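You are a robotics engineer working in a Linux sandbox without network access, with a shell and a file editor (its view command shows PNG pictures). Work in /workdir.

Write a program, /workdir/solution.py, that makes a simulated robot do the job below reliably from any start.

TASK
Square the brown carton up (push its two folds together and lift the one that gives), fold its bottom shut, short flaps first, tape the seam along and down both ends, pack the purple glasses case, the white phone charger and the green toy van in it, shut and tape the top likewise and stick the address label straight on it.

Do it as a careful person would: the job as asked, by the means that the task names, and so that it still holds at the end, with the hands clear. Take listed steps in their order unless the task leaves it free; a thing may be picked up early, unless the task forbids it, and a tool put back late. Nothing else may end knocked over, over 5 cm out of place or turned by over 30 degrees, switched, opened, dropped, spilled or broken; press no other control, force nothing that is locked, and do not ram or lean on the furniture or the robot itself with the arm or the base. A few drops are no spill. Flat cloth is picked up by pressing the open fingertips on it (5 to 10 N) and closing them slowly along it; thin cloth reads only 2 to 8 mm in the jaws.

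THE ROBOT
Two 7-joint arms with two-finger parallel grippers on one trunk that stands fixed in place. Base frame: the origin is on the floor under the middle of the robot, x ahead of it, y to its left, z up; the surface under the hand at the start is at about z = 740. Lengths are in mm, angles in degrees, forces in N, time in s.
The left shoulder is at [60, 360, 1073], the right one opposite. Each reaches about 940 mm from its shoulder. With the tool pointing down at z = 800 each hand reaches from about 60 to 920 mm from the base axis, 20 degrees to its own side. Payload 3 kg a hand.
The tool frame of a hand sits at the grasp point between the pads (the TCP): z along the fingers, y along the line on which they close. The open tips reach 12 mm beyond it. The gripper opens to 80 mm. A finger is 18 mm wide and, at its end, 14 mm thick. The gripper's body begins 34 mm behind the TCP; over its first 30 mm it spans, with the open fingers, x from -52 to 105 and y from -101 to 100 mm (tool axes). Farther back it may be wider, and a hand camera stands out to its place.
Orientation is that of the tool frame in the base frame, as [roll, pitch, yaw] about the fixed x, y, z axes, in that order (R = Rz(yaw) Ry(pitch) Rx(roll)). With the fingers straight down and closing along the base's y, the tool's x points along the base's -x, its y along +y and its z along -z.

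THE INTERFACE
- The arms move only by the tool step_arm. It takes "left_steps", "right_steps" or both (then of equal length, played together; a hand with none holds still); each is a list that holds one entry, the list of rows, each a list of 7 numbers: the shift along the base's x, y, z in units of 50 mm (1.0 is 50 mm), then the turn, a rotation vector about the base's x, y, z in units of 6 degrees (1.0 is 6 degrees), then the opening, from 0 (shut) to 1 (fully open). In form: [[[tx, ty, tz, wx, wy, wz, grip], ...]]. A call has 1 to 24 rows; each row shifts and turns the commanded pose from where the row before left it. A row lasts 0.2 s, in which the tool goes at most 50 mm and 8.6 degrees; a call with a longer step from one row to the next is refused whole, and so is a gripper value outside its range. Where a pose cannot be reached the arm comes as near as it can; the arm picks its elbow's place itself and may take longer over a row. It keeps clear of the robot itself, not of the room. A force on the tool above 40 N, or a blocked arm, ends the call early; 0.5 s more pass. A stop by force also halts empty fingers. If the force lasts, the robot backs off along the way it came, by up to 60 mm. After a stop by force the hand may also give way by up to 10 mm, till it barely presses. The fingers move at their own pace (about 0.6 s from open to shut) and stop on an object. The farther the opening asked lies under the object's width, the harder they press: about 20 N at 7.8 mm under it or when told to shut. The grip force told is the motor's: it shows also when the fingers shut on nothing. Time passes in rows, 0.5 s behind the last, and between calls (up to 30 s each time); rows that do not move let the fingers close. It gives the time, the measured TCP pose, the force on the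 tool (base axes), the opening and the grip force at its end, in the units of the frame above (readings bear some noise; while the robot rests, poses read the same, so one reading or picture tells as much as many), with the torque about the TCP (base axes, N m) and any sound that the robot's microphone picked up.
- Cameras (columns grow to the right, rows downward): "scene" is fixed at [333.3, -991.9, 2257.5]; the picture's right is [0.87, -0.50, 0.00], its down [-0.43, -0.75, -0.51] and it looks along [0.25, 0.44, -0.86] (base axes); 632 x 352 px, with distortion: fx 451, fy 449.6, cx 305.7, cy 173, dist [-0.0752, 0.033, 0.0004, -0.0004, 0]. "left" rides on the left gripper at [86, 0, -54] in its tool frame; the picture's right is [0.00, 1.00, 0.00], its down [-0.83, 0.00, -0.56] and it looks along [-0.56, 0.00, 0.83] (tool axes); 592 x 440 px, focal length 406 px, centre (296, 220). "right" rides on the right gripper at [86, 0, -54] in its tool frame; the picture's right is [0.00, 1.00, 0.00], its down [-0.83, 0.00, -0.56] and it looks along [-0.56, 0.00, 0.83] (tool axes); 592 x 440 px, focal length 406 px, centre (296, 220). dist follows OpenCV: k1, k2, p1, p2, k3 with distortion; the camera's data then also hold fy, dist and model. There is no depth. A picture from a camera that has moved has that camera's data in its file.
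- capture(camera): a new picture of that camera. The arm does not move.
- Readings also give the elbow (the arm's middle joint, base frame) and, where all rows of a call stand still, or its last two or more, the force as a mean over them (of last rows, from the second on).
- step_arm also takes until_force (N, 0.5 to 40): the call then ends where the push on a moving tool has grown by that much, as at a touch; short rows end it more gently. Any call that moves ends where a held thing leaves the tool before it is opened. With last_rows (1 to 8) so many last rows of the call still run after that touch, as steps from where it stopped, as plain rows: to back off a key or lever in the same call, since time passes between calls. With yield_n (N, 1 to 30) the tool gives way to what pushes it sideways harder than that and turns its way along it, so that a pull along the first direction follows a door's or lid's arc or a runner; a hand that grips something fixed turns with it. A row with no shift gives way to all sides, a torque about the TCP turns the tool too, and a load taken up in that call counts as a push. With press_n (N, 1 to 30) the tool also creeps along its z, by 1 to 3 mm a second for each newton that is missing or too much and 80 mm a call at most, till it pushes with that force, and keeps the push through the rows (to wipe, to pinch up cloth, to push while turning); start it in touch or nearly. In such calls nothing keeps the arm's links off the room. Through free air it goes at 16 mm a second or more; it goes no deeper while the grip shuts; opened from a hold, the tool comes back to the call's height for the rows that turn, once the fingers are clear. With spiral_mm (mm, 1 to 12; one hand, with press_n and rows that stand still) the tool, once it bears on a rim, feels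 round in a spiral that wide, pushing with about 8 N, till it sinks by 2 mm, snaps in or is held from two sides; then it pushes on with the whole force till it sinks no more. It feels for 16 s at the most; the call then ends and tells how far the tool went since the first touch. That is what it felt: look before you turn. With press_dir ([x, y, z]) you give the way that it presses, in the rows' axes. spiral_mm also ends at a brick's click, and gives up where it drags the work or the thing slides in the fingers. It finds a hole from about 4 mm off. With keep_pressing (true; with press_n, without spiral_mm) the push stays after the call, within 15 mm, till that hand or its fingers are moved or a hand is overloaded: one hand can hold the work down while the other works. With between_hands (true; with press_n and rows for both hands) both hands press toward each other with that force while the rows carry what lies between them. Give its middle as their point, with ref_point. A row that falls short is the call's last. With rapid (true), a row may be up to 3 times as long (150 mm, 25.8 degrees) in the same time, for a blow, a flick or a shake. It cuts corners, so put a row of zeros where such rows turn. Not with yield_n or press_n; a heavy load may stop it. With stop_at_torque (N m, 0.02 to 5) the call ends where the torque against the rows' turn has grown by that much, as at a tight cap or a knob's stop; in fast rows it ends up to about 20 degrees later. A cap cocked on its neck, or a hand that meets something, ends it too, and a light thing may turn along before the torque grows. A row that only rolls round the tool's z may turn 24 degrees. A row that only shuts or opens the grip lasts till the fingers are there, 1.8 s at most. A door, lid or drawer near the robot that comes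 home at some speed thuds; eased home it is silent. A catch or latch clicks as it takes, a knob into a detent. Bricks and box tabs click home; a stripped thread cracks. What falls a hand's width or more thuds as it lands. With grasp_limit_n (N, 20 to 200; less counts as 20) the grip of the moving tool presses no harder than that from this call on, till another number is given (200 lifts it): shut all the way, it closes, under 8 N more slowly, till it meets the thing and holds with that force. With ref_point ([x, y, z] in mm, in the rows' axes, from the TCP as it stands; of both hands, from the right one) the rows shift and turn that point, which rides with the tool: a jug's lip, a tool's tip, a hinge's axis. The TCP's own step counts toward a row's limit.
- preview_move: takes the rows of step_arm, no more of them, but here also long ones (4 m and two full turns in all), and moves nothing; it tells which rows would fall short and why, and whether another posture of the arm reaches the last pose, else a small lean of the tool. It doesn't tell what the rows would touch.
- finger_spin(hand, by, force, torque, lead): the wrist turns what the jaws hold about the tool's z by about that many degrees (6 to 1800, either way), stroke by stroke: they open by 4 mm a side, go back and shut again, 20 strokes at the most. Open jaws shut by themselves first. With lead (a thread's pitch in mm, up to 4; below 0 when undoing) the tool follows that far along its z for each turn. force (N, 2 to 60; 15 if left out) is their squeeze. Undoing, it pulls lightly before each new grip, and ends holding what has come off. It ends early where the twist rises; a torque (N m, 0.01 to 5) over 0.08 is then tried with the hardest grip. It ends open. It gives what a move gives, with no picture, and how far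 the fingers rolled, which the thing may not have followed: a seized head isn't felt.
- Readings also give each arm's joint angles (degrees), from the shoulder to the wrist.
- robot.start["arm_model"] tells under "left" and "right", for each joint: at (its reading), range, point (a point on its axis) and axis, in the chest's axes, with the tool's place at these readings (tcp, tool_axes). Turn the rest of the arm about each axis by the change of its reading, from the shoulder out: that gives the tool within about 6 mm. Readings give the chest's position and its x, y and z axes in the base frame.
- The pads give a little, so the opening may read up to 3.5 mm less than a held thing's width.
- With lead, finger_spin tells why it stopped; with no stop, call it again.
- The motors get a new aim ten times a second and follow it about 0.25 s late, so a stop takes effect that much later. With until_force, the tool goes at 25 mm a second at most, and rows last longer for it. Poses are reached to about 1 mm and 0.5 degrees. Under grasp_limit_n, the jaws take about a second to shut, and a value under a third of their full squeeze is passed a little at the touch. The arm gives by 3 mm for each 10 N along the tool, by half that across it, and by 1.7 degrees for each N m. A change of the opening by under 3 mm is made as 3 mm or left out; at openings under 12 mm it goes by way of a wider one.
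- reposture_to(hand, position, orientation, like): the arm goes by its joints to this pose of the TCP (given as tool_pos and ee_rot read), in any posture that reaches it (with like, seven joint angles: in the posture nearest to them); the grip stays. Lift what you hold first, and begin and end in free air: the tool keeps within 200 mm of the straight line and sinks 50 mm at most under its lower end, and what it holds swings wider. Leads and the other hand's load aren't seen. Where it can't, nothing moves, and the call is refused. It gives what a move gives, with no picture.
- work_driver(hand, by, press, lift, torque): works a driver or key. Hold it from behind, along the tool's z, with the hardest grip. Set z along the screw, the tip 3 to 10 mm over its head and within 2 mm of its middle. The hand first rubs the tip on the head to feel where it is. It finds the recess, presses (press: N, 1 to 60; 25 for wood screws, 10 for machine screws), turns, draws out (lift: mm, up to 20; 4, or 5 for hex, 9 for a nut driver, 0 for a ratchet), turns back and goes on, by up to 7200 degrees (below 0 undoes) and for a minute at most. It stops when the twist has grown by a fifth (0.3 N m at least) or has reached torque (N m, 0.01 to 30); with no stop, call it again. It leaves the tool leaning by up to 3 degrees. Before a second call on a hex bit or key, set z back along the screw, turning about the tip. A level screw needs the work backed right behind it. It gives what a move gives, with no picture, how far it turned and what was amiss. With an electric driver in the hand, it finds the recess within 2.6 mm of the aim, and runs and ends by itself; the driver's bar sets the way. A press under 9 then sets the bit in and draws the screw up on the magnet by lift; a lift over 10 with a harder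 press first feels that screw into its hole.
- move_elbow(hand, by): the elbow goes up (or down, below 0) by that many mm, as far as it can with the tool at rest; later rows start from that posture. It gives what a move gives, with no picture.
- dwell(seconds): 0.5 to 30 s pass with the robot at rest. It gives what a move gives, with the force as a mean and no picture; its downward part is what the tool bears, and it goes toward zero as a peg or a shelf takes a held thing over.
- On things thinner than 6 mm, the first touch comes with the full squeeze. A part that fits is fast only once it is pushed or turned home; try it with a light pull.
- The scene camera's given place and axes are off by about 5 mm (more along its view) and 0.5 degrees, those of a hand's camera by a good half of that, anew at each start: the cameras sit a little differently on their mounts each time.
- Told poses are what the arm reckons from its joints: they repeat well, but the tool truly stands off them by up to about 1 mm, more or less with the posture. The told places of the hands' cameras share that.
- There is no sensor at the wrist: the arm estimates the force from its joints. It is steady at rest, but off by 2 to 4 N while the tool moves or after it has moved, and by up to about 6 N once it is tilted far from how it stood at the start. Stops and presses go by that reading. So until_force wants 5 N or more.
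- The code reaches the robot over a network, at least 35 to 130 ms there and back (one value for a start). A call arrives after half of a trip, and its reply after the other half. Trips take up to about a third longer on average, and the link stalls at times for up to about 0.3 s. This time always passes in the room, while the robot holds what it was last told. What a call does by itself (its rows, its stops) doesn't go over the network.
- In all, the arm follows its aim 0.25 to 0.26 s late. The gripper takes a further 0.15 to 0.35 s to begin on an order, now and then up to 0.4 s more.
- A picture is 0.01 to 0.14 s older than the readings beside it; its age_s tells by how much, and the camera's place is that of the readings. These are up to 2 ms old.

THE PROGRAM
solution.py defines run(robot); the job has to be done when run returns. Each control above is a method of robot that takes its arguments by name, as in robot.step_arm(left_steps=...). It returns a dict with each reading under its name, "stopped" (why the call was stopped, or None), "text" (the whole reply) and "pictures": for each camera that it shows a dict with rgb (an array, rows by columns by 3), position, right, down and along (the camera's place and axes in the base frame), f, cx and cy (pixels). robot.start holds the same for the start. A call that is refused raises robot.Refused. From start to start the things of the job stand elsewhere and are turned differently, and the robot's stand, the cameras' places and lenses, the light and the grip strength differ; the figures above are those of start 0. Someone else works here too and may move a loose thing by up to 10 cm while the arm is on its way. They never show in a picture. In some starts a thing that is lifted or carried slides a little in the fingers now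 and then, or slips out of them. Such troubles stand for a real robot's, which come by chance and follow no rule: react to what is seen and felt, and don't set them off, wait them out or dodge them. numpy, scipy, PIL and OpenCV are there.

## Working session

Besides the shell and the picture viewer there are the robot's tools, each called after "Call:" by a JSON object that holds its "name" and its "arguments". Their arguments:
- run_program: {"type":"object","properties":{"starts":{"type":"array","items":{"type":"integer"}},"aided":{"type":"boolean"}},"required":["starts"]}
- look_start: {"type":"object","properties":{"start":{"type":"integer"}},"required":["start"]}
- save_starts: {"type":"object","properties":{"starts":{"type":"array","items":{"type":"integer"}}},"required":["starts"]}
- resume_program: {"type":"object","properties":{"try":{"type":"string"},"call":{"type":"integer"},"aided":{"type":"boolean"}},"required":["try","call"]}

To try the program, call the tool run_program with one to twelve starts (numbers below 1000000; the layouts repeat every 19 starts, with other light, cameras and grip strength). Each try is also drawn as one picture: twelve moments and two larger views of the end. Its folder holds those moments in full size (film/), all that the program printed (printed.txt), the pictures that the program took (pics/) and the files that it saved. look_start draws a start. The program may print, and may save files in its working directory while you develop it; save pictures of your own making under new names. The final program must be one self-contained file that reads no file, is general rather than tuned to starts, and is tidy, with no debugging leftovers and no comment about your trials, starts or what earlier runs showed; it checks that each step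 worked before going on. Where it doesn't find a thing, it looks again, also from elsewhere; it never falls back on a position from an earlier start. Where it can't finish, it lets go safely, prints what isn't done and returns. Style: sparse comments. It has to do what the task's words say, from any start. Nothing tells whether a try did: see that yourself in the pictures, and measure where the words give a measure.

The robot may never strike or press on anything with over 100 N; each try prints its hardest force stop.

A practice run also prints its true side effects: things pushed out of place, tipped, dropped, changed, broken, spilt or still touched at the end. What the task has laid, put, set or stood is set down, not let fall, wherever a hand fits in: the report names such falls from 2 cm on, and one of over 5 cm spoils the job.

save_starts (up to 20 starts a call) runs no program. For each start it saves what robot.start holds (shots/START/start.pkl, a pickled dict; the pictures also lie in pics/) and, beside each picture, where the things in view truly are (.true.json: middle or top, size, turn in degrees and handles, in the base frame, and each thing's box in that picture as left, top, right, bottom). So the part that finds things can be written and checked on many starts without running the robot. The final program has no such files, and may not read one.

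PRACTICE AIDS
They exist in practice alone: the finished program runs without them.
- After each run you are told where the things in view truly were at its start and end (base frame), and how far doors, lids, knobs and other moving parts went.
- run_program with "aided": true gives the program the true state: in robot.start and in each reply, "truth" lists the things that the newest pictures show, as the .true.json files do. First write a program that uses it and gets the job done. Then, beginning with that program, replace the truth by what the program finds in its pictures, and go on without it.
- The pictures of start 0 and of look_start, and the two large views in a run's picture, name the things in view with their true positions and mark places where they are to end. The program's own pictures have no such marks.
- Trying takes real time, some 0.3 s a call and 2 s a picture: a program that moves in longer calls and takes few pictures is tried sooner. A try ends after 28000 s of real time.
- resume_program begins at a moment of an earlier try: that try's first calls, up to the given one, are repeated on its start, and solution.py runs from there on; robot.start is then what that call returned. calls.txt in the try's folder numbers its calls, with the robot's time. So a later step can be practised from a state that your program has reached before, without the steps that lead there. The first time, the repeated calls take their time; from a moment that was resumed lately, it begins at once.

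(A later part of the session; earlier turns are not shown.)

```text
start 158: the program ran to its end; ended at 660 s after 329 calls; force stops 0; side effects: none; picture: runs/052_start158/film.png
truly, at the start (base frame, mm): purple glasses case middle [706.0, -63.0, 758.0], turned -179.0 degrees; brown carton inside top [690.0, -285.0, 828.0], turned -90.0 degrees; white phone charger middle [687.0, 76.0, 754.0], turned 103.0 degrees; green toy van middle [788.0, 75.0, 759.0], turned 22.0 degrees; address label middle [875.0, -45.0, 815.0], turned -90.0 degrees; brown carton back bottom flap middle [641.0, -455.0, 752.0], turned to 0.0 degrees (shut 90.0, open 0.0); brown carton front bottom flap middle [641.0, -285.0, 742.0], turned to 0.0 degrees (shut 90.0, open 0.0); brown carton left bottom flap middle [645.0, -250.0, 749.0], turned to 0.0 degrees (shut 90.0, open 0.0); brown carton right bottom flap middle [645.0, -490.0, 745.0], turned to -0.0 degrees (shut 90.0, open 0.0); brown carton back wall middle [735.0, -455.0, 752.0], turned to 178.0 degrees (shut 90.0, open 0.0); brown carton left wall middle [735.0, -250.0, 749.0], turned to 2.0 degrees (shut 90.0, open 0.0); label feeder middle [901.0, -45.0, 777.0], turned -90.0 degrees; brown carton left top flap middle [825.0, -250.0, 749.0], turned to 0.0 degrees (shut 90.0, open 0.0); brown carton back top flap middle [829.0, -455.0, 752.0], turned to 0.0 degrees (shut 90.0, open 0.0); brown carton front top flap middle [829.0, -285.0, 742.0], turned to 0.0 degrees (shut 90.0, open 0.0)
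truly, at the end (base frame, mm): brown carton middle [645.0, -293.0, 876.0], turned 0.0 degrees; purple glasses case middle [710.0, 214.0, 758.0], turned 180.0 degrees; brown carton front bottom flap middle [645.0, -258.0, 953.0], turned to 53.4 degrees (shut 90.0, open 0.0); brown carton left bottom flap middle [569.0, -208.0, 923.0], turned to 89.7 degrees (shut 90.0, open 0.0); brown carton back bottom flap middle [651.0, -154.0, 953.0], turned to 53.4 degrees (shut 90.0, open 0.0); brown carton left wall middle [526.0, -206.0, 876.0], turned to 87.7 degrees (shut 90.0, open 0.0); brown carton right bottom flap middle [727.0, -204.0, 924.0], turned to 89.1 degrees (shut 90.0, open 0.0); brown carton back wall middle [651.0, -119.0, 876.0], turned to 92.3 degrees (shut 90.0, open 0.0)
truly, parts that move: brown carton back bottom flap turns from 90 (shut) to 0 (open) degrees: 0 at the start, -27.5 to 90.3 on the way, 53.4 at the end; brown carton front bottom flap turns from 90 (shut) to 0 (open) degrees: 0 at the start, -0.3 to 90.3 on the way, 53.4 at the end; brown carton left bottom flap turns from 90 (shut) to 0 (open) degrees: 0 at the start, -58.1 to 162.7 on the way, 89.7 at the end; brown carton right bottom flap turns from 90 (shut) to 0 (open) degrees: -0 at the start, -31.2 to 163.9 on the way, 89.1 at the end; brown carton back wall turns from 90 (shut) to 0 (open) degrees: 178 at the start, 45.9 to 178 on the way, 92.3 at the end; brown carton left wall turns from 90 (shut) to 0 (open) degrees: 2 at the start, 2 to 134.1 on the way, 87.7 at the end; brown carton left top flap turns from 90 (shut) to 0 (open) degrees: 0 at the start, -1.4 to 0 on the way, -1.2 at the end; brown carton back top flap turns from 90 (shut) to 0 (open) degrees: 0 at the start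, -1.2 to 3.9 on the way, 0.7 at the end
FAILED tape_bottom the held thing left the tool (own drop)
FAILED tape_bottom the tape gun is not to be seen
FAILED tape_bottom the tape gun could not be picked up
FAILED tape_bottom the tape gun could not be picked up
FAILED tape_bottom the tape gun could not be picked up
FAILED tape_bottom the tape gun could not be picked up

start 159: the program ran to its end; ended at 965 s after 498 calls; force stops 0; side effects: none; picture: runs/052_start159/film.png
truly, at the start (base frame, mm): purple glasses case middle [629.0, 53.0, 758.0], turned 166.0 degrees; brown carton inside top [682.0, -204.0, 828.0], turned -107.0 degrees; white phone charger middle [634.0, 162.0, 754.0], turned -127.0 degrees; green toy van middle [776.0, 132.0, 759.0], turned 6.0 degrees; address label middle [907.0, 39.0, 815.0], turned -121.0 degrees; brown carton back bottom flap middle [586.0, -352.0, 752.0], turned to 0.0 degrees (shut 90.0, open 0.0); brown carton right bottom flap middle [580.0, -387.0, 745.0], turned to -0.0 degrees (shut 90.0, open 0.0); brown carton back wall middle [676.0, -379.0, 752.0], turned to 178.0 degrees (shut 90.0, open 0.0); brown carton right wall middle [666.0, -413.0, 745.0], turned to 2.0 degrees (shut 90.0, open 0.0); brown carton front bottom flap middle [635.0, -189.0, 742.0], turned to 0.0 degrees (shut 90.0, open 0.0); brown carton left bottom flap middle [649.0, -157.0, 749.0], turned to 0.0 degrees (shut 90.0, open 0.0); brown carton back top flap middle [766.0, -406.0, 752.0], turned to 0.0 degrees (shut 90.0, open 0.0); brown carton right top flap middle [752.0, -439.0, 745.0], turned to -0.0 degrees (shut 90.0, open 0.0); brown carton left wall middle [735.0, -183.0, 749.0], turned to 2.0 degrees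 (shut 90.0, open 0.0); brown carton front top flap middle [815.0, -244.0, 742.0], turned to 0.0 degrees (shut 90.0, open 0.0); brown carton left top flap middle [821.0, -209.0, 749.0], turned to 0.0 degrees (shut 90.0, open 0.0)
truly, at the end (base frame, mm): brown carton middle [657.0, -218.0, 792.0], turned 180.0 degrees; purple glasses case middle [562.0, -134.0, 765.0], turned -88.0 degrees; brown carton inside top [658.0, -131.0, 748.0], turned 180.0 degrees; white phone charger middle [734.0, -142.0, 761.0], turned -179.0 degrees; green toy van middle [787.0, 169.0, 759.0], turned 45.0 degrees; address label middle [907.0, 39.0, 815.0], turned -121.0 degrees; brown carton back top flap middle [652.0, -14.0, 874.0], turned to -44.4 degrees (shut 90.0, open 0.0); brown carton front top flap middle [657.0, -248.0, 874.0], turned to -44.6 degrees (shut 90.0, open 0.0); brown carton right top flap middle [534.0, -130.0, 882.0], turned to 1.2 degrees (shut 90.0, open 0.0)
truly, parts that move: brown carton back bottom flap turns from 90 (shut) to 0 (open) degrees: 0 at the start, -27.5 to 90.3 on the way, 90.2 at the end; brown carton right bottom flap turns from 90 (shut) to 0 (open) degrees: -0 at the start, -31 to 163.8 on the way, 89.9 at the end; brown carton back wall turns from 90 (shut) to 0 (open) degrees: 178 at the start, 45.4 to 178 on the way, 92.1 at the end; brown carton right wall turns from 90 (shut) to 0 (open) degrees: 2 at the start, 2 to 134.6 on the way, 87.9 at the end; brown carton front bottom flap turns from 90 (shut) to 0 (open) degrees: 0 at the start, 0 to 90.3 on the way, 90.2 at the end; brown carton left bottom flap turns from 90 (shut) to 0 (open) degrees: 0 at the start, -58 to 161.6 on the way, 89.9 at the end; brown carton back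 top flap turns from 90 (shut) to 0 (open) degrees: 0 at the start, -44.5 to 3.6 on the way, -44.4 at the end; brown carton right top flap turns from 90 (shut) to 0 (open) degrees: -0 at the start, -0 to 1.3 on the way, 1.2 at the end
FAILED clear_table the held thing left the tool (own drop)
FAILED clear_table the held thing left the tool (own drop)
FAILED pack_van stopped in row 11 (left hand): the held thing left the tool; the commanded pose is now the measured one
FAILED pack_van the toy van could not be located
FAILED pack_van the toy van could not be located
FAILED pack_van the toy van could not be located
FAILED pack_van the toy van could not be located
FAILED pack_van the toy van could not be located

start 160: the program ran to its end; ended at 868 s after 436 calls; force stops 0; side effects: lost van was dropped, not set down; lost case was dropped, not set down; green toy van was let fall 21 cm into its place; picture: runs/052_start160/film.png
truly, at the start (base frame, mm): brown carton middle [749.0, -199.0, 742.0], turned -110.0 degrees; purple glasses case middle [656.0, 12.0, 758.0], turned 13.0 degrees; brown carton inside top [707.0, -184.0, 828.0], turned -110.0 degrees; white phone charger middle [642.0, 143.0, 754.0], turned 14.0 degrees; green toy van middle [785.0, 108.0, 759.0], turned 24.0 degrees; address label middle [894.0, 23.0, 815.0], turned -81.0 degrees; brown carton back bottom flap middle [603.0, -327.0, 752.0], turned to 0.0 degrees (shut 90.0, open 0.0); brown carton right bottom flap middle [595.0, -361.0, 745.0], turned to -0.0 degrees (shut 90.0, open 0.0); brown carton front bottom flap middle [661.0, -167.0, 742.0], turned to 0.0 degrees (shut 90.0, open 0.0); brown carton back wall middle [692.0, -359.0, 752.0], turned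 to 178.0 degrees (shut 90.0, open 0.0); brown carton left bottom flap middle [677.0, -135.0, 749.0], turned to 0.0 degrees (shut 90.0, open 0.0); brown carton right wall middle [680.0, -392.0, 745.0], turned to 2.0 degrees (shut 90.0, open 0.0); brown carton left wall middle [761.0, -166.0, 749.0], turned to 2.0 degrees (shut 90.0, open 0.0); brown carton back top flap middle [780.0, -390.0, 752.0], turned to 0.0 degrees (shut 90.0, open 0.0)
truly, at the end (base frame, mm): brown carton middle [651.0, -252.0, 792.0], turned -180.0 degrees; address label middle [638.0, -209.0, 845.0], turned -90.0 degrees; brown carton back top flap middle [646.0, -122.0, 843.0], turned to 90.2 degrees (shut 90.0, open 0.0); brown carton right top flap middle [570.0, -165.0, 839.0], turned to 89.9 degrees (shut 90.0, open 0.0); brown carton front top flap middle [651.0, -209.0, 843.0], turned to 90.2 degrees (shut 90.0, open 0.0); brown carton left top flap middle [727.0, -167.0, 839.0], turned to 89.9 degrees (shut 90.0, open 0.0); brown carton back wall middle [646.0, -79.0, 792.0], turned to 91.8 degrees (shut 90.0, open 0.0); brown carton right wall middle [526.0, -166.0, 792.0], turned to 88.2 degrees (shut 90.0, open 0.0); brown carton left wall middle [770.0, -165.0, 792.0], turned to 88.2 degrees (shut 90.0, open 0.0); red tape gun middle [748.0, -626.0, 769.0], turned 6.0 degrees; label feeder middle [919.0, 27.0, 777.0], turned -81.0 degrees
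truly, parts that move: brown carton back bottom flap turns from 90 (shut) to 0 (open) degrees: 0 at the start, -26.8 to 90.3 on the way, 90 at the end; brown carton right bottom flap turns from 90 (shut) to 0 (open) degrees: -0 at the start, -31.5 to 165.3 on the way, 89.7 at the end; brown carton front bottom flap turns from 90 (shut) to 0 (open) degrees: 0 at the start, 0 to 90.3 on the way, 90 at the end; brown carton back wall turns from 90 (shut) to 0 (open) degrees: 178 at the start, 45.3 to 178 on the way, 91.8 at the end; brown carton left bottom flap turns from 90 (shut) to 0 (open) degrees: 0 at the start, -58.1 to 159.5 on the way, 89.7 at the end; brown carton right wall turns from 90 (shut) to 0 (open) degrees: 2 at the start, 2 to 134.7 on the way, 88.2 at the end; brown carton left wall turns from 90 (shut) to 0 (open) degrees: 2 at the start, 2 to 134.7 on the way, 88.2 at the end; brown carton back top flap turns from 90 (shut) to 0 (open) degrees: 0 at the start, -59.7 to 90.3 on the way, 90.2 at the end
FAILED clear_table the held thing left the tool (own drop)
FAILED clear_table the held thing left the tool (own drop)
FAILED pack_case the held thing left the tool (own drop)
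FAILED pack_van the held thing left the tool (own drop)
ALL DONE 868

start 161: the program ran to its end; ended at 809 s after 388 calls; force stops 0; side effects: lost charger was dropped, not set down; white phone charger was let fall 20 cm into its place; picture: runs/052_start161/film.png
truly, at the start (base frame, mm): brown carton middle [735.0, -185.0, 742.0], turned -90.0 degrees; purple glasses case middle [675.0, 5.0, 758.0], turned 2.0 degrees; brown carton inside top [690.0, -185.0, 828.0], turned -90.0 degrees; white phone charger middle [598.0, 195.0, 754.0], turned 123.0 degrees; green toy van middle [699.0, 145.0, 759.0], turned -99.0 degrees; address label middle [875.0, 55.0, 815.0], turned -90.0 degrees; brown carton front bottom flap middle [641.0, -185.0, 742.0], turned to 0.0 degrees (shut 90.0, open 0.0); brown carton back bottom flap middle [641.0, -355.0, 752.0], turned to 0.0 degrees (shut 90.0, open 0.0); brown carton left bottom flap middle [645.0, -150.0, 749.0], turned to 0.0 degrees (shut 90.0, open 0.0); brown carton right bottom flap middle [645.0, -390.0, 745.0], turned to -0.0 degrees (shut 90.0, open 0.0); brown carton back wall middle [735.0, -355.0, 752.0], turned to 178.0 degrees (shut 90.0, open 0.0); brown carton left wall middle [735.0, -150.0, 749.0], turned to 2.0 degrees (shut 90.0, open 0.0); brown carton right wall middle [735.0, -391.0, 745.0], turned to 2.0 degrees (shut 90.0, open 0.0); label feeder middle [901.0, 55.0, 777.0], turned -90.0 degrees
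truly, at the end (base frame, mm): brown carton middle [652.0, -217.0, 792.0], turned 180.0 degrees; brown carton inside top [652.0, -130.0, 748.0], turned 180.0 degrees; white phone charger middle [601.0, 61.0, 754.0], turned -145.0 degrees; green toy van middle [699.0, 145.0, 759.0], turned -99.0 degrees; address label middle [875.0, 55.0, 815.0], turned -90.0 degrees; brown carton back top flap middle [648.0, -13.0, 874.0], turned to -44.2 degrees (shut 90.0, open 0.0); brown carton front top flap middle [652.0, -247.0, 874.0], turned to -44.1 degrees (shut 90.0, open 0.0); brown carton right top flap middle [529.0, -130.0, 882.0], turned to 0.7 degrees (shut 90.0, open 0.0)
truly, parts that move: brown carton front bottom flap turns from 90 (shut) to 0 (open) degrees: 0 at the start, -0.2 to 90.3 on the way, 90.2 at the end; brown carton back bottom flap turns from 90 (shut) to 0 (open) degrees: 0 at the start, -12.5 to 90.3 on the way, 90.2 at the end; brown carton left bottom flap turns from 90 (shut) to 0 (open) degrees: 0 at the start, -57.9 to 158.8 on the way, 89.9 at the end; brown carton right bottom flap turns from 90 (shut) to 0 (open) degrees: -0 at the start, -31.3 to 164.8 on the way, 89.9 at the end; brown carton back wall turns from 90 (shut) to 0 (open) degrees: 178 at the start, 45.8 to 178 on the way, 91.7 at the end; brown carton left wall turns from 90 (shut) to 0 (open) degrees: 2 at the start, 2 to 134.2 on the way, 88.3 at the end; brown carton right wall turns from 90 (shut) to 0 (open) degrees: 2 at the start, 2 to 134.2 on the way, 88.3 at the end; brown carton left top flap turns from 90 (shut) to 0 (open) degrees: 0 at the start, -1.5 to 0 on the way, -1.5 at the end
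FAILED clear_table the held thing left the tool (own drop)
FAILED pack_charger the held thing left the tool (own drop)
FAILED pack_charger there is no room to take the charger
FAILED pack_charger there is no room to take the charger
FAILED pack_charger there is no room to take the charger
FAILED pack_charger there is no room to take the charger
FAILED pack_charger there is no room to take the charger

start 162: the program ran to its end; ended at 1030 s after 500 calls; force stops 0; side effects: none; picture: runs/052_start162/film.png
truly, at the start (base frame, mm): brown carton middle [740.0, -227.0, 742.0], turned -81.0 degrees; purple glasses case middle [644.0, -7.0, 758.0], turned 17.0 degrees; brown carton inside top [696.0, -234.0, 828.0], turned -81.0 degrees; white phone charger middle [675.0, 161.0, 754.0], turned 162.0 degrees; green toy van middle [782.0, 77.0, 759.0], turned 70.0 degrees; address label middle [888.0, 115.0, 815.0], turned -76.0 degrees; brown carton back bottom flap middle [673.0, -409.0, 752.0], turned to 0.0 degrees (shut 90.0, open 0.0); brown carton front bottom flap middle [648.0, -241.0, 742.0], turned to 0.0 degrees (shut 90.0, open 0.0); brown carton left bottom flap middle [646.0, -206.0, 749.0], turned to 0.0 degrees (shut 90.0, open 0.0); brown carton right bottom flap middle [682.0, -444.0, 745.0], turned to -0.0 degrees (shut 90.0, open 0.0); brown carton back wall middle [766.0, -395.0, 752.0], turned to 178.0 degrees (shut 90.0, open 0.0); brown carton left wall middle [735.0, -193.0, 749.0], turned to 2.0 degrees (shut 90.0, open 0.0); brown carton back top flap middle [859.0, -381.0, 752.0], turned to 0.0 degrees (shut 90.0, open 0.0); brown carton front top flap middle [833.0, -213.0, 742.0], turned to 0.0 degrees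 (shut 90.0, open 0.0); brown carton left top flap middle [824.0, -179.0, 749.0], turned to 0.0 degrees (shut 90.0, open 0.0); label feeder middle [913.0, 122.0, 777.0], turned -76.0 degrees
truly, at the end (base frame, mm): brown carton middle [651.0, -216.0, 792.0], turned -180.0 degrees; address label middle [640.0, -171.0, 845.0], turned -89.0 degrees; brown carton back top flap middle [644.0, -86.0, 843.0], turned to 90.2 degrees (shut 90.0, open 0.0); brown carton right top flap middle [569.0, -128.0, 839.0], turned to 89.9 degrees (shut 90.0, open 0.0); brown carton front top flap middle [651.0, -173.0, 843.0], turned to 90.2 degrees (shut 90.0, open 0.0); brown carton left top flap middle [727.0, -131.0, 839.0], turned to 89.9 degrees (shut 90.0, open 0.0); brown carton back wall middle [644.0, -43.0, 792.0], turned to 92.3 degrees (shut 90.0, open 0.0); brown carton right wall middle [526.0, -130.0, 792.0], turned to 87.7 degrees (shut 90.0, open 0.0); brown carton left wall middle [770.0, -129.0, 792.0], turned to 87.7 degrees (shut 90.0, open 0.0)
truly, parts that move: brown carton back bottom flap turns from 90 (shut) to 0 (open) degrees: 0 at the start, -28.3 to 90.3 on the way, 90 at the end; brown carton front bottom flap turns from 90 (shut) to 0 (open) degrees: 0 at the start, 0 to 90.3 on the way, 90 at the end; brown carton left bottom flap turns from 90 (shut) to 0 (open) degrees: 0 at the start, -58.3 to 160.1 on the way, 89.7 at the end; brown carton right bottom flap turns from 90 (shut) to 0 (open) degrees: -0 at the start, -31.6 to 167.4 on the way, 89.7 at the end; brown carton back wall turns from 90 (shut) to 0 (open) degrees: 178 at the start, 45.2 to 178 on the way, 92.3 at the end; brown carton left wall turns from 90 (shut) to 0 (open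) degrees: 2 at the start, 2 to 134.8 on the way, 87.7 at the end; brown carton back top flap turns from 90 (shut) to 0 (open) degrees: 0 at the start, -60.5 to 90.3 on the way, 90.2 at the end; brown carton front top flap turns from 90 (shut) to 0 (open) degrees: 0 at the start, -44.5 to 90.3 on the way, 90.2 at the end
FAILED clear_table stopped in row 4 (left hand): the held thing left the tool; the commanded pose is now the measured one
FAILED tape_bottom stopped in row 7 (right hand): the held thing left the tool; the commanded pose is now the measured one
FAILED tape_bottom the held thing left the tool (own drop)
FAILED tape_bottom stopped in row 15 (right hand): the held thing left the tool; the commanded pose is now the measured one
FAILED tape_top the held thing left the tool (own drop)
ALL DONE 1030

start 163: the program ran to its end; ended at 576 s after 325 calls; force stops 0; side effects: none; picture: runs/052_start163/film.png
truly, at the start (base frame, mm): brown carton middle [698.0, -128.0, 742.0], turned -100.0 degrees; purple glasses case middle [647.0, 77.0, 758.0], turned -8.0 degrees; brown carton inside top [654.0, -120.0, 828.0], turned -100.0 degrees; white phone charger middle [619.0, 171.0, 754.0], turned -45.0 degrees; green toy van middle [703.0, 211.0, 759.0], turned -92.0 degrees; address label middle [885.0, 96.0, 815.0], turned -96.0 degrees; brown carton back bottom flap middle [576.0, -279.0, 752.0], turned to 0.0 degrees (shut 90.0, open 0.0); brown carton back wall middle [669.0, -295.0, 752.0], turned to 178.0 degrees (shut 90.0, open 0.0); brown carton front bottom flap middle [606.0, -112.0, 742.0], turned to 0.0 degrees (shut 90.0, open 0.0); brown carton left bottom flap middle [616.0, -78.0, 749.0], turned to 0.0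 degrees (shut 90.0, open 0.0); brown carton back top flap middle [761.0, -311.0, 752.0], turned to 0.0 degrees (shut 90.0, open 0.0); brown carton left wall middle [704.0, -93.0, 749.0], turned to 2.0 degrees (shut 90.0, open 0.0); brown carton front top flap middle [790.0, -144.0, 742.0], turned to 0.0 degrees (shut 90.0, open 0.0); brown carton left top flap middle [793.0, -109.0, 749.0], turned to 0.0 degrees (shut 90.0, open 0.0); label feeder middle [911.0, 94.0, 777.0], turned -96.0 degrees
truly, at the end (base frame, mm): brown carton middle [644.0, -218.0, 876.0], turned 0.0 degrees; purple glasses case middle [814.0, 272.0, 758.0], turned -93.0 degrees; white phone charger middle [610.0, 317.0, 754.0], turned -45.0 degrees; green toy van middle [703.0, 211.0, 759.0], turned -92.0 degrees; address label middle [885.0, 96.0, 815.0], turned -96.0 degrees; brown carton back bottom flap middle [651.0, -79.0, 953.0], turned to 53.4 degrees (shut 90.0, open 0.0); brown carton back wall middle [651.0, -44.0, 876.0], turned to 92.3 degrees (shut 90.0, open 0.0); brown carton front bottom flap middle [644.0, -183.0, 953.0], turned to 53.4 degrees (shut 90.0, open 0.0); brown carton left bottom flap middle [569.0, -132.0, 924.0], turned to 89.2 degrees (shut 90.0, open 0.0); brown carton left wall middle [526.0, -130.0, 876.0], turned to 87.7 degrees (shut 90.0, open 0.0); brown carton right bottom flap middle [726.0, -130.0, 924.0], turned to 89.1 degrees (shut 90.0, open 0.0)
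truly, parts that move: brown carton back bottom flap turns from 90 (shut) to 0 (open) degrees: 0 at the start, -13.2 to 90.3 on the way, 53.4 at the end; brown carton back wall turns from 90 (shut) to 0 (open) degrees: 178 at the start, 46.1 to 178 on the way, 92.3 at the end; brown carton front bottom flap turns from 90 (shut) to 0 (open) degrees: 0 at the start, 0 to 90.3 on the way, 53.4 at the end; brown carton left bottom flap turns from 90 (shut) to 0 (open) degrees: 0 at the start, -57.9 to 159.7 on the way, 89.2 at the end; brown carton back top flap turns from 90 (shut) to 0 (open) degrees: 0 at the start, -0.7 to 3.4 on the way, 1.2 at the end; brown carton left wall turns from 90 (shut) to 0 (open) degrees: 2 at the start, 2 to 133.9 on the way, 87.7 at the end; brown carton front top flap turns from 90 (shut) to 0 (open) degrees: 0 at the start, 0 to 2.4 on the way, 0.9 at the end; brown carton left top flap turns from 90 (shut) to 0 (open) degrees: 0 at the start, -1.5 to 0 on the way, -1.2 at the end
FAILED clear_table the held thing left the tool (own drop)
FAILED clear_table the held thing left the tool (own drop)
FAILED clear_table the held thing left the tool (own drop)
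FAILED clear_table the held thing left the tool (own drop)
FAILED tape_bottom stopped in row 2 (right hand): the held thing left the tool; the commanded pose is now the measured one
FAILED tape_bottom the tape gun is not to be seen
FAILED tape_bottom the tape gun is not to be seen
FAILED tape_bottom the tape gun is not to be seen
FAILED tape_bottom the tape gun is not to be seen
FAILED tape_bottom the tape gun is not to be seen
```

```bash
cd /workdir; ls; wc -l src/*.py; ls runs | tail -30; cat dev/lg; cat dev/ev.py | head -50
```

```text
__pycache__
dev
pics
runs
shots
solution.py
src
start0
   87 src/dbg.py
   14 src/mk.py
  214 src/p1_base.py
  272 src/p2_vision.py
  155 src/p3_plan.py
  887 src/p4_job.py
 1629 total
048_start126
048_start130
048_start136
048_start147
049_start119
050_start119
051_start115
051_start116
051_start118
051_start119
051_start120
051_start123
051_start124
051_start125
051_start129
051_start130
051_start136
051_start147
052_start152
052_start153
052_start154
052_start155
052_start156
052_start157
052_start158
052_start159
052_start160
052_start161
052_start162
052_start163
#!/usr/bin/env python3
"""lg RUNGLOB [stage[,stage]|-] [q]   ; '-' = summary only"""
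import sys,glob,re
for d in sorted(glob.glob(f'/workdir/runs/{sys.argv[1]}*')):
    print('#',d.split('/')[-1]); L=open(d+'/log.txt').read().split('\n'); want=sys.argv[2].split(',') if sys.argv[2:] else None; cur=None; last=''
    if want==['last']: want=[[l.split()[1] for l in L if l.startswith('== ') and 'done' not in l][-1]]
    for i,l in enumerate(L):
        if l.startswith('== ') and not l.startswith('== done'): cur=l.split()[1]
        if 'q' not in sys.argv[3:]: l=re.sub(r' q-?\d+(,-?\d+){6}','',l)
        l=re.sub(r'stopped in row (\d+) \((\w+) hand\): the force on the tool changed.*','TOUCH',l).replace('-0,','0,').replace('-0 ','0 ')
        if want==['-']:
            if l.startswith('FAILED') or 'stopped' in l or 'reach' in l: print(cur,l[:220])
            elif l.startswith('== done'): last+=' %s:%s'%(l.split()[2],l.split()[4])
            elif l.startswith('   see') and float(re.search(r' (-?\d\.\d\d) ',l)[1])<.78: print(cur,l[:150])
        elif want is None or cur in want: print(l[:210])
    if last: print(last)
"""ev.py RUNGLOB : events - true places of things whenever they change, touches, extra sounds"""
import sys,glob,re,ast
for d in sorted(glob.glob(f'/workdir/runs/{sys.argv[1]}*')):
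    out=[]; last={}; st=''; n=0
    for l in open(d+'/log.txt'):
        if l.startswith('== ') and 'done' not in l: st=l.split()[1]; continue
        if l[0].isdigit(): n=l.split()[0]
        m=re.match(r'   see (.*?) (-?\d\.\d\d) .*true (\(.*\)) ',l)
        if m:
            c,y,t=ast.literal_eval(m[3]); k=m[1].split()[-1]; v=(*map(round,c),round(y),t)
            if k in last and max(abs(a-b) for a,b in zip(v[:4],last[k][:4]))>2: out.append(f'{n}:{k}{last[k][:2]+last[k][3:4]}->{v[:2]+v[3:]}'.replace(' ',''))
            last[k]=v
        elif 'changed' in l and 'lower' not in l and 'stand_up' not in l: out.append(f'{n}:TOUCH@{l.split()[2]}')
        elif 'lower:' in l and len(sys.argv)>2 and 'changed' in l: out.append(f'{n}:z{l.split()[4].split(",")[2]}')
        elif 'heard' in l:
            h=l.split('heard:')[1].strip().replace('rip, ','').replace('rip','').strip(', ')
            if h and not (h=='snap' and not l.strip().endswith('rip')): out.append(f'{n}:"{l.split("heard:")[1].strip()}"')
        elif 'leant' in l or 'blocked' in l or 'left the tool' in l or 'limit' in l: out.append(f'{n}:{l.split("@")[-1].strip()[:90]}')
    print(d.split('/')[-1],*out)
```

```bash
cd /workdir; cat src/p1_base.py
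```

```text
"""Squares a carton up, shuts and tapes its bottom, packs it, shuts and tapes its top and labels it."""
import copy
import itertools
from contextlib import suppress

import cv2
import numpy as np
from scipy.optimize import minimize
from scipy.spatial.transform import Rotation

X, Y, Z = np.eye(3)
HANDS = ('left', 'right')
SIDE = {'left': 1, 'right': -1}
TABLE = 740.0


class Trouble(Exception):
    """A step did not work."""


def vec(*v):
    return np.array(v[0] if len(v) == 1 else v, float)


def unit(v):
    return vec(v) / np.linalg.norm(v)


def sin(a):
    return np.sin(np.radians(a))


def cos(a):
    return np.cos(np.radians(a))


def wrap(a, period=360):
    return (a + period / 2) % period - period / 2


def heading(v):
    return np.degrees(np.arctan2(v[1], v[0]))


def level(a):
    return vec(cos(a), sin(a), 0)


def at(p, z):
    return vec(p[0], p[1], z)


def rot(axis, a):
    return Rotation.from_rotvec(unit(axis) * np.radians(a)).as_matrix()


def angle_between(R, Q):
    return np.degrees(Rotation.from_matrix(R @ Q.T).magnitude())


def frame(z, x):
    z = unit(z)
    x = unit(x - z * (x @ z))
    return np.column_stack([x, np.cross(z, x), z])


def down(camera, lean=0):
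    """Fingers down, the camera toward the level direction given; a lean above 0 raises the camera."""
    return frame(camera * sin(lean) - Z * cos(lean), camera * cos(lean) + Z * sin(lean))


DOWN = down(-X)
SHOULDER = {'left': vec(60, 360, 1073), 'right': vec(60, -360, 1073)}
MID_AZIMUTH = {'left': 115, 'right': 245}


def azimuth(hand, R):
    """The camera's heading, counted within the range that the wrist can roll through."""
    a = heading(np.cross(Z, R[:, 1])) if abs(R[2, 1]) < .5 else heading(R[:, 0])
    return MID_AZIMUTH[hand] + wrap(a - MID_AZIMUTH[hand])


def reach_left(hand, p, R):
    """How many mm the arm could stretch beyond this pose."""
    d = R.T @ (SHOULDER[hand] - p) + 207 * Z
    return 715 - np.hypot(np.hypot(d[0], d[1]) - 88, d[2])


def within_reach(hand, p, R, margin=2):
    for _ in range(3):
        spare = reach_left(hand, p, R)
        p = p + unit(at(SHOULDER[hand] - p, 0)) * (np.clip(spare, margin, 509) - spare)
    return p


class Arms:
    """Moves the hands through waypoints (position, orientation, gap, least rows); None keeps a value."""

    def __init__(self, robot):
        self.robot = robot
        self.now = robot.start
        self.grip = {h: 0 if self.now[h + '_grasp_force'] > 5 else min(1, self.gap(h) / 80) for h in HANDS}
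        self.heard = ''
        self.sync()

    def sync(self):
        self.aim = {h: self.pose(h) for h in HANDS}

    def pose(self, h):
        return vec(self.now[h + '_tool_pos']), Rotation.from_euler('xyz', self.now[h + '_ee_rot'], degrees=True).as_matrix()

    def p(self, h):
        return self.aim[h][0].copy()

    def R(self, h):
        return self.aim[h][1].copy()

    def gap(self, h):
        return self.now[h + '_finger_gap']

    def force(self, h):
        return vec(self.now[h + '_ft_force'])

    def leg(self, h, p, R, n):
        """n rows from the aim to this pose, bent where the arm cannot stretch or fold so far."""
        p0, R0 = self.aim[h]
        spin = Rotation.from_matrix(R @ R0.T).as_rotvec()
        places = [p0] + [within_reach(h, p0 + (p - p0) * k, Rotation.from_rotvec(spin * k).as_matrix() @ R0)
                         for k in np.arange(1, n + 1) / n]
        return np.c_[np.diff(places, axis=0) / 50, np.tile(np.degrees(spin) / 6 / n, (n, 1))]

    def plan(self, ways, step, turn):
        rows = {h: [] for h in ways}
        grip = dict(self.grip)
        for points in itertools.zip_longest(*ways.values()):
            goals, n = {}, 1
            for h, point in zip(ways, points):
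                p, R, gap, least = (*(point or ()), None, None, None, None)[:4]
                p, R = goals[h] = self.p(h) if p is None else vec(p), self.R(h) if R is None else R
                if gap is not None:
                    grip[h] = float(np.clip(gap / 80, 0, 1))
                n = max(n, least or 1, int(np.ceil(max(np.linalg.norm(p - self.p(h)) / step, angle_between(R, self.R(h)) / turn))))
            for n in range(n, 3 * n + 1):
                legs = {h: self.leg(h, *goal, n) for h, goal in goals.items()}
                if all(np.linalg.norm(leg[:, :3], axis=1).max() < .98 for leg in legs.values()):
                    break
            for h, leg in legs.items():
                rows[h] += [row + [grip[h]] for row in leg.tolist()]
                self.aim[h] = self.p(h) + 50 * leg[:, :3].sum(0), goals[h][1]
        return rows

    def go(self, left=None, right=None, step=45, turn=8, **options):
        """Returns True where it ended at the touch that until_force asked for."""
        rows = self.plan({h: w for h, w in zip(HANDS, (left, right)) if w}, step, turn)
        for i in range(0, max(map(len, rows.values())), 24):
            part = {h: r[i:i + 24] for h, r in rows.items()}
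            try:
                self.now = self.robot.step_arm(**{h + '_steps': [r] for h, r in part.items()}, **options)
            except self.robot.Refused as why:
                self.sync()
                raise Trouble(f'a move was refused: {why}')
            self.grip.update({h: r[-1][6] for h, r in part.items()})
            lines = self.now['text'].split('\n')
            self.heard += ''.join(' ' + line.strip() for line in lines if line.startswith('heard'))
            why = self.now['stopped'] or next((line for line in lines if 'out of reach' in line), None)
            if why:
                self.sync()
                if 'until_force' in options and 'as was asked' in why:
                    return True
                raise Trouble(why)
        return False

    def move(self, h, *way, **options):
        return self.go(**{h: way}, **options)

    def both(self, pairs, **options):
        return self.go([pair[0] for pair in pairs], [pair[1] for pair in pairs], **options)

    def path(self, h, p, R, gap=None, over=None):
        """Waypoints to a pose, rolling the wrist the way that it can go, and by way of the height over."""
        p0, R0 = self.aim[h]
        a, b = (p0, vec(p)) if over is None else (at(p0, max(p0[2], over)), at(p, max(p[2], over)))
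        way = [(a,)] if a[2] > p0[2] + 1 else []
        roll = azimuth(h, R) - azimuth(h, R0)
        if abs(roll) > 120:
            way.append(((a + b) / 2, rot(Z, roll / 2) @ R0))
        way.append((b, R, gap))
        return way + ([(p,)] if b[2] > p[2] + 1 else [])

    def travel(self, h, p, R, gap=None, over=None):
        self.move(h, *self.path(h, p, R, gap, over))

    def reposture(self, h, p, R):
        """Goes to a pose in free air with the elbow up and the wrist unflipped."""
        like = [0, 15, 0, 100, 0, 75, float(SIDE[h] * (azimuth(h, R) - 180))]
        try:
            self.now = self.robot.reposture_to(hand=h, position=p.tolist(), like=like,
                                               orientation=Rotation.from_matrix(R).as_euler('xyz', degrees=True).tolist())
            self.sync()
        except self.robot.Refused:
            self.travel(h, p, R)

    def shut(self, *hands):
        self.go(**{h: [(None, None, 0, 6)] for h in hands})

    def bear_down(self, h, force=16):
        for _ in range(6):
            excess = self.force(h)[2] - force
            if abs(excess) < 1.5:
                break
            self.move(h, (self.p(h) + np.clip(excess * .45, -4, 3) * Z,))

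    def back_off(self, h, by, gap=None):
        self.move(h, (None, None, gap, 4 if gap else 1), (self.p(h) - by * self.R(h)[:, 2],), step=20)
```

```bash
cd /workdir; cat src/p2_vision.py
```

```text
# ---------------------------------------------------------------- seeing

CAMERA_PLACE = vec(86, 0, -54)
FINGER_MARKS = vec([59.8, 393], [532.2, 393])
FINGER_DEPTH = 85
FINGER_OUTLINE = np.int32([[0, 360], [60, 305], [160, 305], [165, 440], [0, 440]])
# The ranges of hue, of saturation and of brightness, the table's being 1.
COLOURS = {'table': (160, 212, .18, 1, .2, 9), 'card': (12, 52, .24, 1, .2, 9), 'white': (0, 360, 0, .17, .95, 9),
           'purple': (235, 305, .28, 1, .2, 9), 'green': (85, 160, .35, 1, .2, 9), 'red': (-25, 14, .35, 1, .35, 9),
           'slate': (198, 260, .05, 1, 0, .95), 'black': (-140, 150, 0, 1, 0, .3)}


def sample(image, points):
    x, y = np.float32(points - .5).transpose(2, 0, 1)
    return cv2.remap(image, x, y, cv2.INTER_LINEAR, borderMode=cv2.BORDER_REPLICATE)


def finger_mark(grey, guess, side):
    """The apex of the V in which an open finger's white body meets its black pad."""
    spots = np.mgrid[-36:37, -36:37].reshape(2, -1).T + guess
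    arms = [unit((side * .48, -.88)), unit((side * .46, .89))]
    normals = [side * np.sign(a[1]) * vec(a[1], -a[0]) for a in arms]
    contrast = []
    for a, n in zip(arms, normals):
        line = spots[:, None] + np.arange(6, 36, 2)[:, None] * a
        contrast.append((sample(grey, line - 2 * n) - sample(grey, line + 2 * n)).mean(1))
    apex = spots[np.argmax(np.minimum(*contrast))]
    across, offsets = np.arange(-5, 5.01, .25), []
    for a, n in zip(arms, normals):
        profile = sample(grey, apex + np.arange(10, 32)[:, None, None] * a + across[:, None] * n).mean(0)
        edge = -np.diff(profile)
        edge = np.maximum(0, edge - .3 * edge.max())
        offsets.append(n @ apex + edge @ (across[1:] - .125) / edge.sum())
    return np.linalg.solve(normals, offsets)


def calibrate(picture):
    """A hand camera's shift and roll on its mount and its colour gains, from the open fingers."""
    rgb = np.float32(picture['rgb'])
    a, b = (finger_mark(rgb.mean(2), m, s) for m, s in zip(FINGER_MARKS, (1, -1)))
    middle = vec(picture['cx'], picture['cy'])
    depth = FINGER_DEPTH * np.ptp(FINGER_MARKS[:, 0]) / np.linalg.norm(b - a)
    roll = rot(Z, -heading(b - a))
    nominal = FINGER_DEPTH * np.r_[(FINGER_MARKS.mean(0) - middle) / picture['f'], 1]
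    seen = depth * np.r_[((a + b) / 2 - middle) / picture['f'], 1]
    patch = np.mgrid[-3:4, -6:7].transpose(1, 2, 0)
    white = sample(rgb, np.vstack([patch + a - (10, 0), patch + b + (10, 0)])).mean((0, 1))
    return nominal - roll @ seen, roll, white.mean() / white


class View:
    """A picture of a hand camera, taken with open fingers."""

    def __init__(self, picture, calibration):
        shift, roll, gains = calibration
        axes = np.column_stack([picture['right'], picture['down'], picture['along']])
        self.place, self.axes = vec(picture['position']) + axes @ shift, axes @ roll
        self.f, self.middle = picture['f'], vec(picture['cx'], picture['cy'])
        self.rgb = rgb = cv2.GaussianBlur(np.float32(picture['rgb'] * gains / 255), (0, 0), .8)
        self.hsv = cv2.cvtColor(rgb, cv2.COLOR_RGB2HSV).transpose(2, 0, 1)
        h, s, v = self.hsv
        teal = v[(np.abs(h - 190) < 12) & (s > .25)]
        v /= np.median(teal) if teal.size > 5000 else .4
        self.known = np.ones(rgb.shape[:2], np.uint8)
        cv2.fillPoly(self.known, [FINGER_OUTLINE], 0)
        self.known &= self.known[:, ::-1]
        self.masks = {}

    def mask(self, colours):
        if colours not in self.masks:
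            h, s, v = self.hsv
            m = np.zeros(h.shape, bool)
            for h0, h1, s0, s1, v0, v1 in (COLOURS[c] for c in colours.split()):
                m |= ((h - h0) % 360 <= h1 - h0) & (s >= s0) & (s <= s1) & (v >= v0) & (v <= v1)
            m = cv2.morphologyEx(np.uint8(m), cv2.MORPH_CLOSE, np.ones((5, 5)))
            self.masks[colours] = m & self.known
        return self.masks[colours]

    def without(self, parts):
        """The same view with the outlines of these parts left out."""
        view, drawn = copy.copy(self), np.zeros_like(self.known)
        for part in parts:
            cv2.fillConvexPoly(drawn, cv2.convexHull(np.int32(self.project(part))), 1)
        view.known, view.masks = self.known & ~cv2.dilate(drawn, np.ones((9, 9))), {}
        return view

    def project(self, points):
        d = (points - self.place) @ self.axes
        return self.middle + self.f * d[..., :2] / np.maximum(d[..., 2:], 20)

    def hit(self, pixels, z):
        d = np.c_[(vec(pixels) + .5 - self.middle) / self.f, np.ones(len(pixels))] @ self.axes.T
        return self.place + d * (z - self.place[2]) / np.minimum(d[:, 2:], -.05)

    def redness(self, points):
        red, green, _ = sample(self.rgb, self.project(points)[None])[0].mean(0)
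        return np.log((red + .005) / (green + .005))

    def handle_width(self):
        """How wide the held tape gun's handle looks, which changes when the gun turns between the fingers."""
        return self.mask('red')[220:300].mean()

    def shows(self, points):
        """The share of these points that lies within the picture and clear of the fingers."""
        x, y = np.int32(self.project(points)).T
        rows, columns = self.known.shape
        return np.mean((x >= 0) & (x < columns) & (y >= 0) & (y < rows) & (self.known[y % rows, x % columns] > 0))

    def overlap(self, parts, colours, ring=0):
        """Counts the seen pixels, and those of that colour, in the outline of convex parts and in a ring round it."""
        outlines = [self.project(part) - .5 for part in parts]
        corners = np.vstack(outlines)
        x0, y0 = np.maximum(corners.min(0) - ring - 1, 0).astype(int)
        x1, y1 = np.minimum(corners.max(0) + ring + 2, self.known.shape[::-1]).astype(int)
        if x1 <= x0 or y1 <= y0:
            return np.zeros(4)
        drawn = np.zeros((y1 - y0, x1 - x0), np.uint8)
        for outline in outlines:
            cv2.fillConvexPoly(drawn, cv2.convexHull(np.int32(np.round((outline - (x0, y0)) * 16))), 1, shift=4)
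        known, mask = self.known[y0:y1, x0:x1], self.mask(colours)[y0:y1, x0:x1]
        rim = cv2.dilate(drawn, np.ones((2 * ring + 1,) * 2)) - drawn if ring else drawn[:1, :1]
        return vec([cv2.countNonZero(a & b) if a.shape == b.shape else 0 for a in (drawn, rim) for b in (known, mask)])

    def seeds(self, colours, z, width):
        """Middles of the patches of that colour that are about so wide, as points at the height z."""
        room = cv2.distanceTransform(self.mask(colours), cv2.DIST_L2, 5)
        found = []
        for _ in range(30):
            _, r, _, pixel = cv2.minMaxLoc(room)
            if r < 4:
                break
            point = self.hit([pixel], z)[0]
            if .25 < r * ((point - self.place) @ self.axes[:, 2]) / self.f / width < .95:
                found.append(point)
            cv2.circle(room, pixel, int(1.5 * r), 0, -1)
        return found

    def table(self):
        """The outline of the part of the table that is seen."""
        m = cv2.morphologyEx(self.mask('table'), cv2.MORPH_OPEN, np.ones((9, 9)))
        outline = max(cv2.findContours(m, cv2.RETR_EXTERNAL, cv2.CHAIN_APPROX_SIMPLE)[0], key=cv2.contourArea)
        return self.hit(outline[:, 0], TABLE)[:, :2]


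def inside(outline, p):
    return cv2.pointPolygonTest(outline, (float(p[0]), float(p[1])), True)


def block(xs, ys, zs):
    return vec(list(itertools.product(xs, ys, zs)))


def rounded(length, width, r, zs, x=0, y=0):
    return vec([(x + np.sign(cos(a)) * (length / 2 - r) + r * cos(a), y + np.sign(sin(a)) * (width / 2 - r) + r * sin(a), z)
                for a in range(9, 360, 18) for z in zs])


class Shape:
    """A thing's looks. Its pose is x, y, turn and whatever else build takes."""

    def __init__(self, name, colours, build, height, width, turns, extra=(), ground=None):
        self.name, self.colours, self.build, self.ground = name, colours, build, ground
        self.height, self.width, self.turns, self.extra = height, width, turns, extra

    def parts(self, pose):
        c, s = cos(pose[2]), sin(pose[2])
        turn = vec([c, s, 0], [-s, c, 0], Z)
        return [part @ turn + at(pose, TABLE) for part in self.build(*pose[3:])]

    def shown(self, views, pose):
        return max(v.shows(np.vstack(self.parts(pose))) for v in views)

    def score(self, views, pose):
        """Near 1 where the colour fills the outline and ends there."""
        parts = self.parts(pose)
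        area, filled, rim, spilt = sum(v.overlap(parts, self.colours, 4 if self.width < 100 else 10) for v in views)
        if area < 300 or self.shown(views, pose) < .3:
            return 0
        score = filled / area - spilt / max(rim, 1)
        if self.ground:
            _, _, rim, ground = sum(v.overlap(parts, self.ground, 7) for v in views)
            score -= max(0, .5 - ground / max(rim, 1))
        return score

    def fit(self, views, pose, scale=12):
        def misfit(q):
            area, filled, _, _ = sum(v.overlap(self.parts(q), self.colours) for v in views)
            return area - 2 * filled

        pose = vec(pose)
        for s in (scale, 3):
            simplex = np.vstack([pose, pose + np.diag([s, s, s * .6] + [s * .6] * (len(pose) - 3))])
            pose = minimize(misfit, pose, method='Nelder-Mead',
                            options={'initial_simplex': simplex, 'xatol': .15, 'fatol': np.inf, 'maxfev': 350}).x
        return self.score(views, pose), pose

    def search(self, views, table, near=None):
        """The best fit: at the pose near if it fits there, else anywhere on the table."""
        if near is not None and len(near) != 3 + len(self.extra):
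            near = np.r_[near[:3], self.extra]
        fits = [] if near is None else [self.fit(views, near)]
        if fits and fits[0][0] > .8:
            return fits[0]
        extra = self.extra if near is None else near[3:]
        spots = [p for v in views for p in v.seeds(self.colours, TABLE + self.height, self.width)
                 if inside(table, p) > 15 and p[0] < 1000]
        guesses = [np.r_[p[:2], a, extra] for p in spots for a in self.turns]
        guesses.sort(key=lambda q: -self.score(views, q) - self.shown(views, q) / 5)
        fits += [self.fit(views, q) for q in guesses[:5]]
        return max(fits, key=lambda fit: fit[0] + self.shown(views, fit[1]) / 5, default=(0, None))


# The carton: lengths between its creases, its board, and its pivots' heights when it stands on its flaps or its bottom.
LONG, SHORT, BOARD, FLAP = 240, 170, 3.5, 86
HALF_LONG, HALF_SHORT = (LONG + BOARD) / 2, (SHORT + BOARD) / 2
HIGH_RIM, LOW_RIM = TABLE + 182.5, TABLE + 98.5


def tube(shear):
    """The four walls with their flaps unfolded: along the long walls, across them, along the creases."""
    a, b = vec(LONG / 2, 0, 0), SHORT / 2 * level(shear)
    corners = [-a - b, a - b, a + b, b - a]
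    walls = []
    for i, (p, q) in enumerate(zip(corners, corners[1:] + corners[:1])):
        along = unit(q - p)
        out, half = BOARD * np.cross(along, Z), 132.5 if i % 2 else 136
        walls.append(vec([c + o + w * Z for c in (p + along, q - along) for o in (0, out) for w in (-half, half)]))
    return walls


def lying(shear):
    lift = BOARD + SHORT / 2 * sin(shear)
    return [wall[:, (0, 2, 1)] + lift * Z for wall in tube(shear)]


def standing(shear):
    return [np.vstack(tube(shear)) + 136 * Z]


def box(rim, long_flaps=(90, 90), short_flaps=(90, 90)):
    """The squared carton, seam along x, with its upper flaps folded in by these angles."""
    h = rim - TABLE
    parts = [block((-123.5, 123.5), (-88.5, 88.5), (0, h + BOARD))]
    for s, a, b in zip((1, -1), long_flaps, short_flaps):
        parts.append(vec([(x, s * (HALF_SHORT - r * sin(a)), h + BOARD + r * cos(a)) for x in (-119, 119) for r in (0, FLAP)]))
        parts.append(vec([(s * (HALF_LONG - r * sin(b)), y, h + r * cos(b)) for y in (-84, 84) for r in (0, FLAP)]))
    return parts


def rigid(*parts):
    return lambda: parts


HALF_TURN, FULL_TURN, ABOUT_X = range(0, 180, 20), range(0, 360, 20), range(-30, 31, 15)
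LYING = Shape('carton', 'card', lying, 12, 272, range(-135, -44, 15), (2,))
STANDING = Shape('carton', 'card black', standing, 136, 200, range(-120, -59, 15), (27,))
BOTTOM_UP = Shape('carton', 'card black', lambda a, b: box(HIGH_RIM, (a, b)), 186, 177, ABOUT_X, (47, 47))
OPEN_BOX = Shape('carton', 'card black purple', lambda a, b, c, d: box(LOW_RIM, (a, b), (c, d)), 140, 200, ABOUT_X,
                 (0, 0, 0, 0))
SHUT_BOX = Shape('carton', 'card black', lambda a, b: box(LOW_RIM, (a, b)), 102, 177, ABOUT_X, (47, 47))
GUN = Shape('tape gun', 'red', rigid(rounded(72, 72, 36, (57,)), rounded(132, 21.5, 6, (16, 43), -120.5, -27)),
            57, 72, range(-180, 180, 6))
LABEL, STUCK_LABEL = (Shape('label', 'white', rigid(block((-57.3, 57.3), (-38.3, 38.3), (z,))), z, 76, range(-80, 81, 20),
                            ground=ground) for z, ground in ((75, 'slate'), (104, 'card')))
CASE = Shape('glasses case', 'purple', rigid(np.vstack([rounded(152, 52.7, 14, (9, 28.5)), rounded(142, 43, 9, (0, 36))])),
             18, 55, HALF_TURN)
CHARGER = Shape('charger', 'white', rigid(np.vstack([rounded(54, 46, 6, (5, 25)), rounded(50, 42, 4, (2, 28))])),
                14, 55, HALF_TURN)
VAN = Shape('toy van', 'white green', rigid(block((-42, 42), (-18, 18), (6, 20)), block((-42, 26), (-17, 17), (20, 38))),
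            20, 45, FULL_TURN)
```

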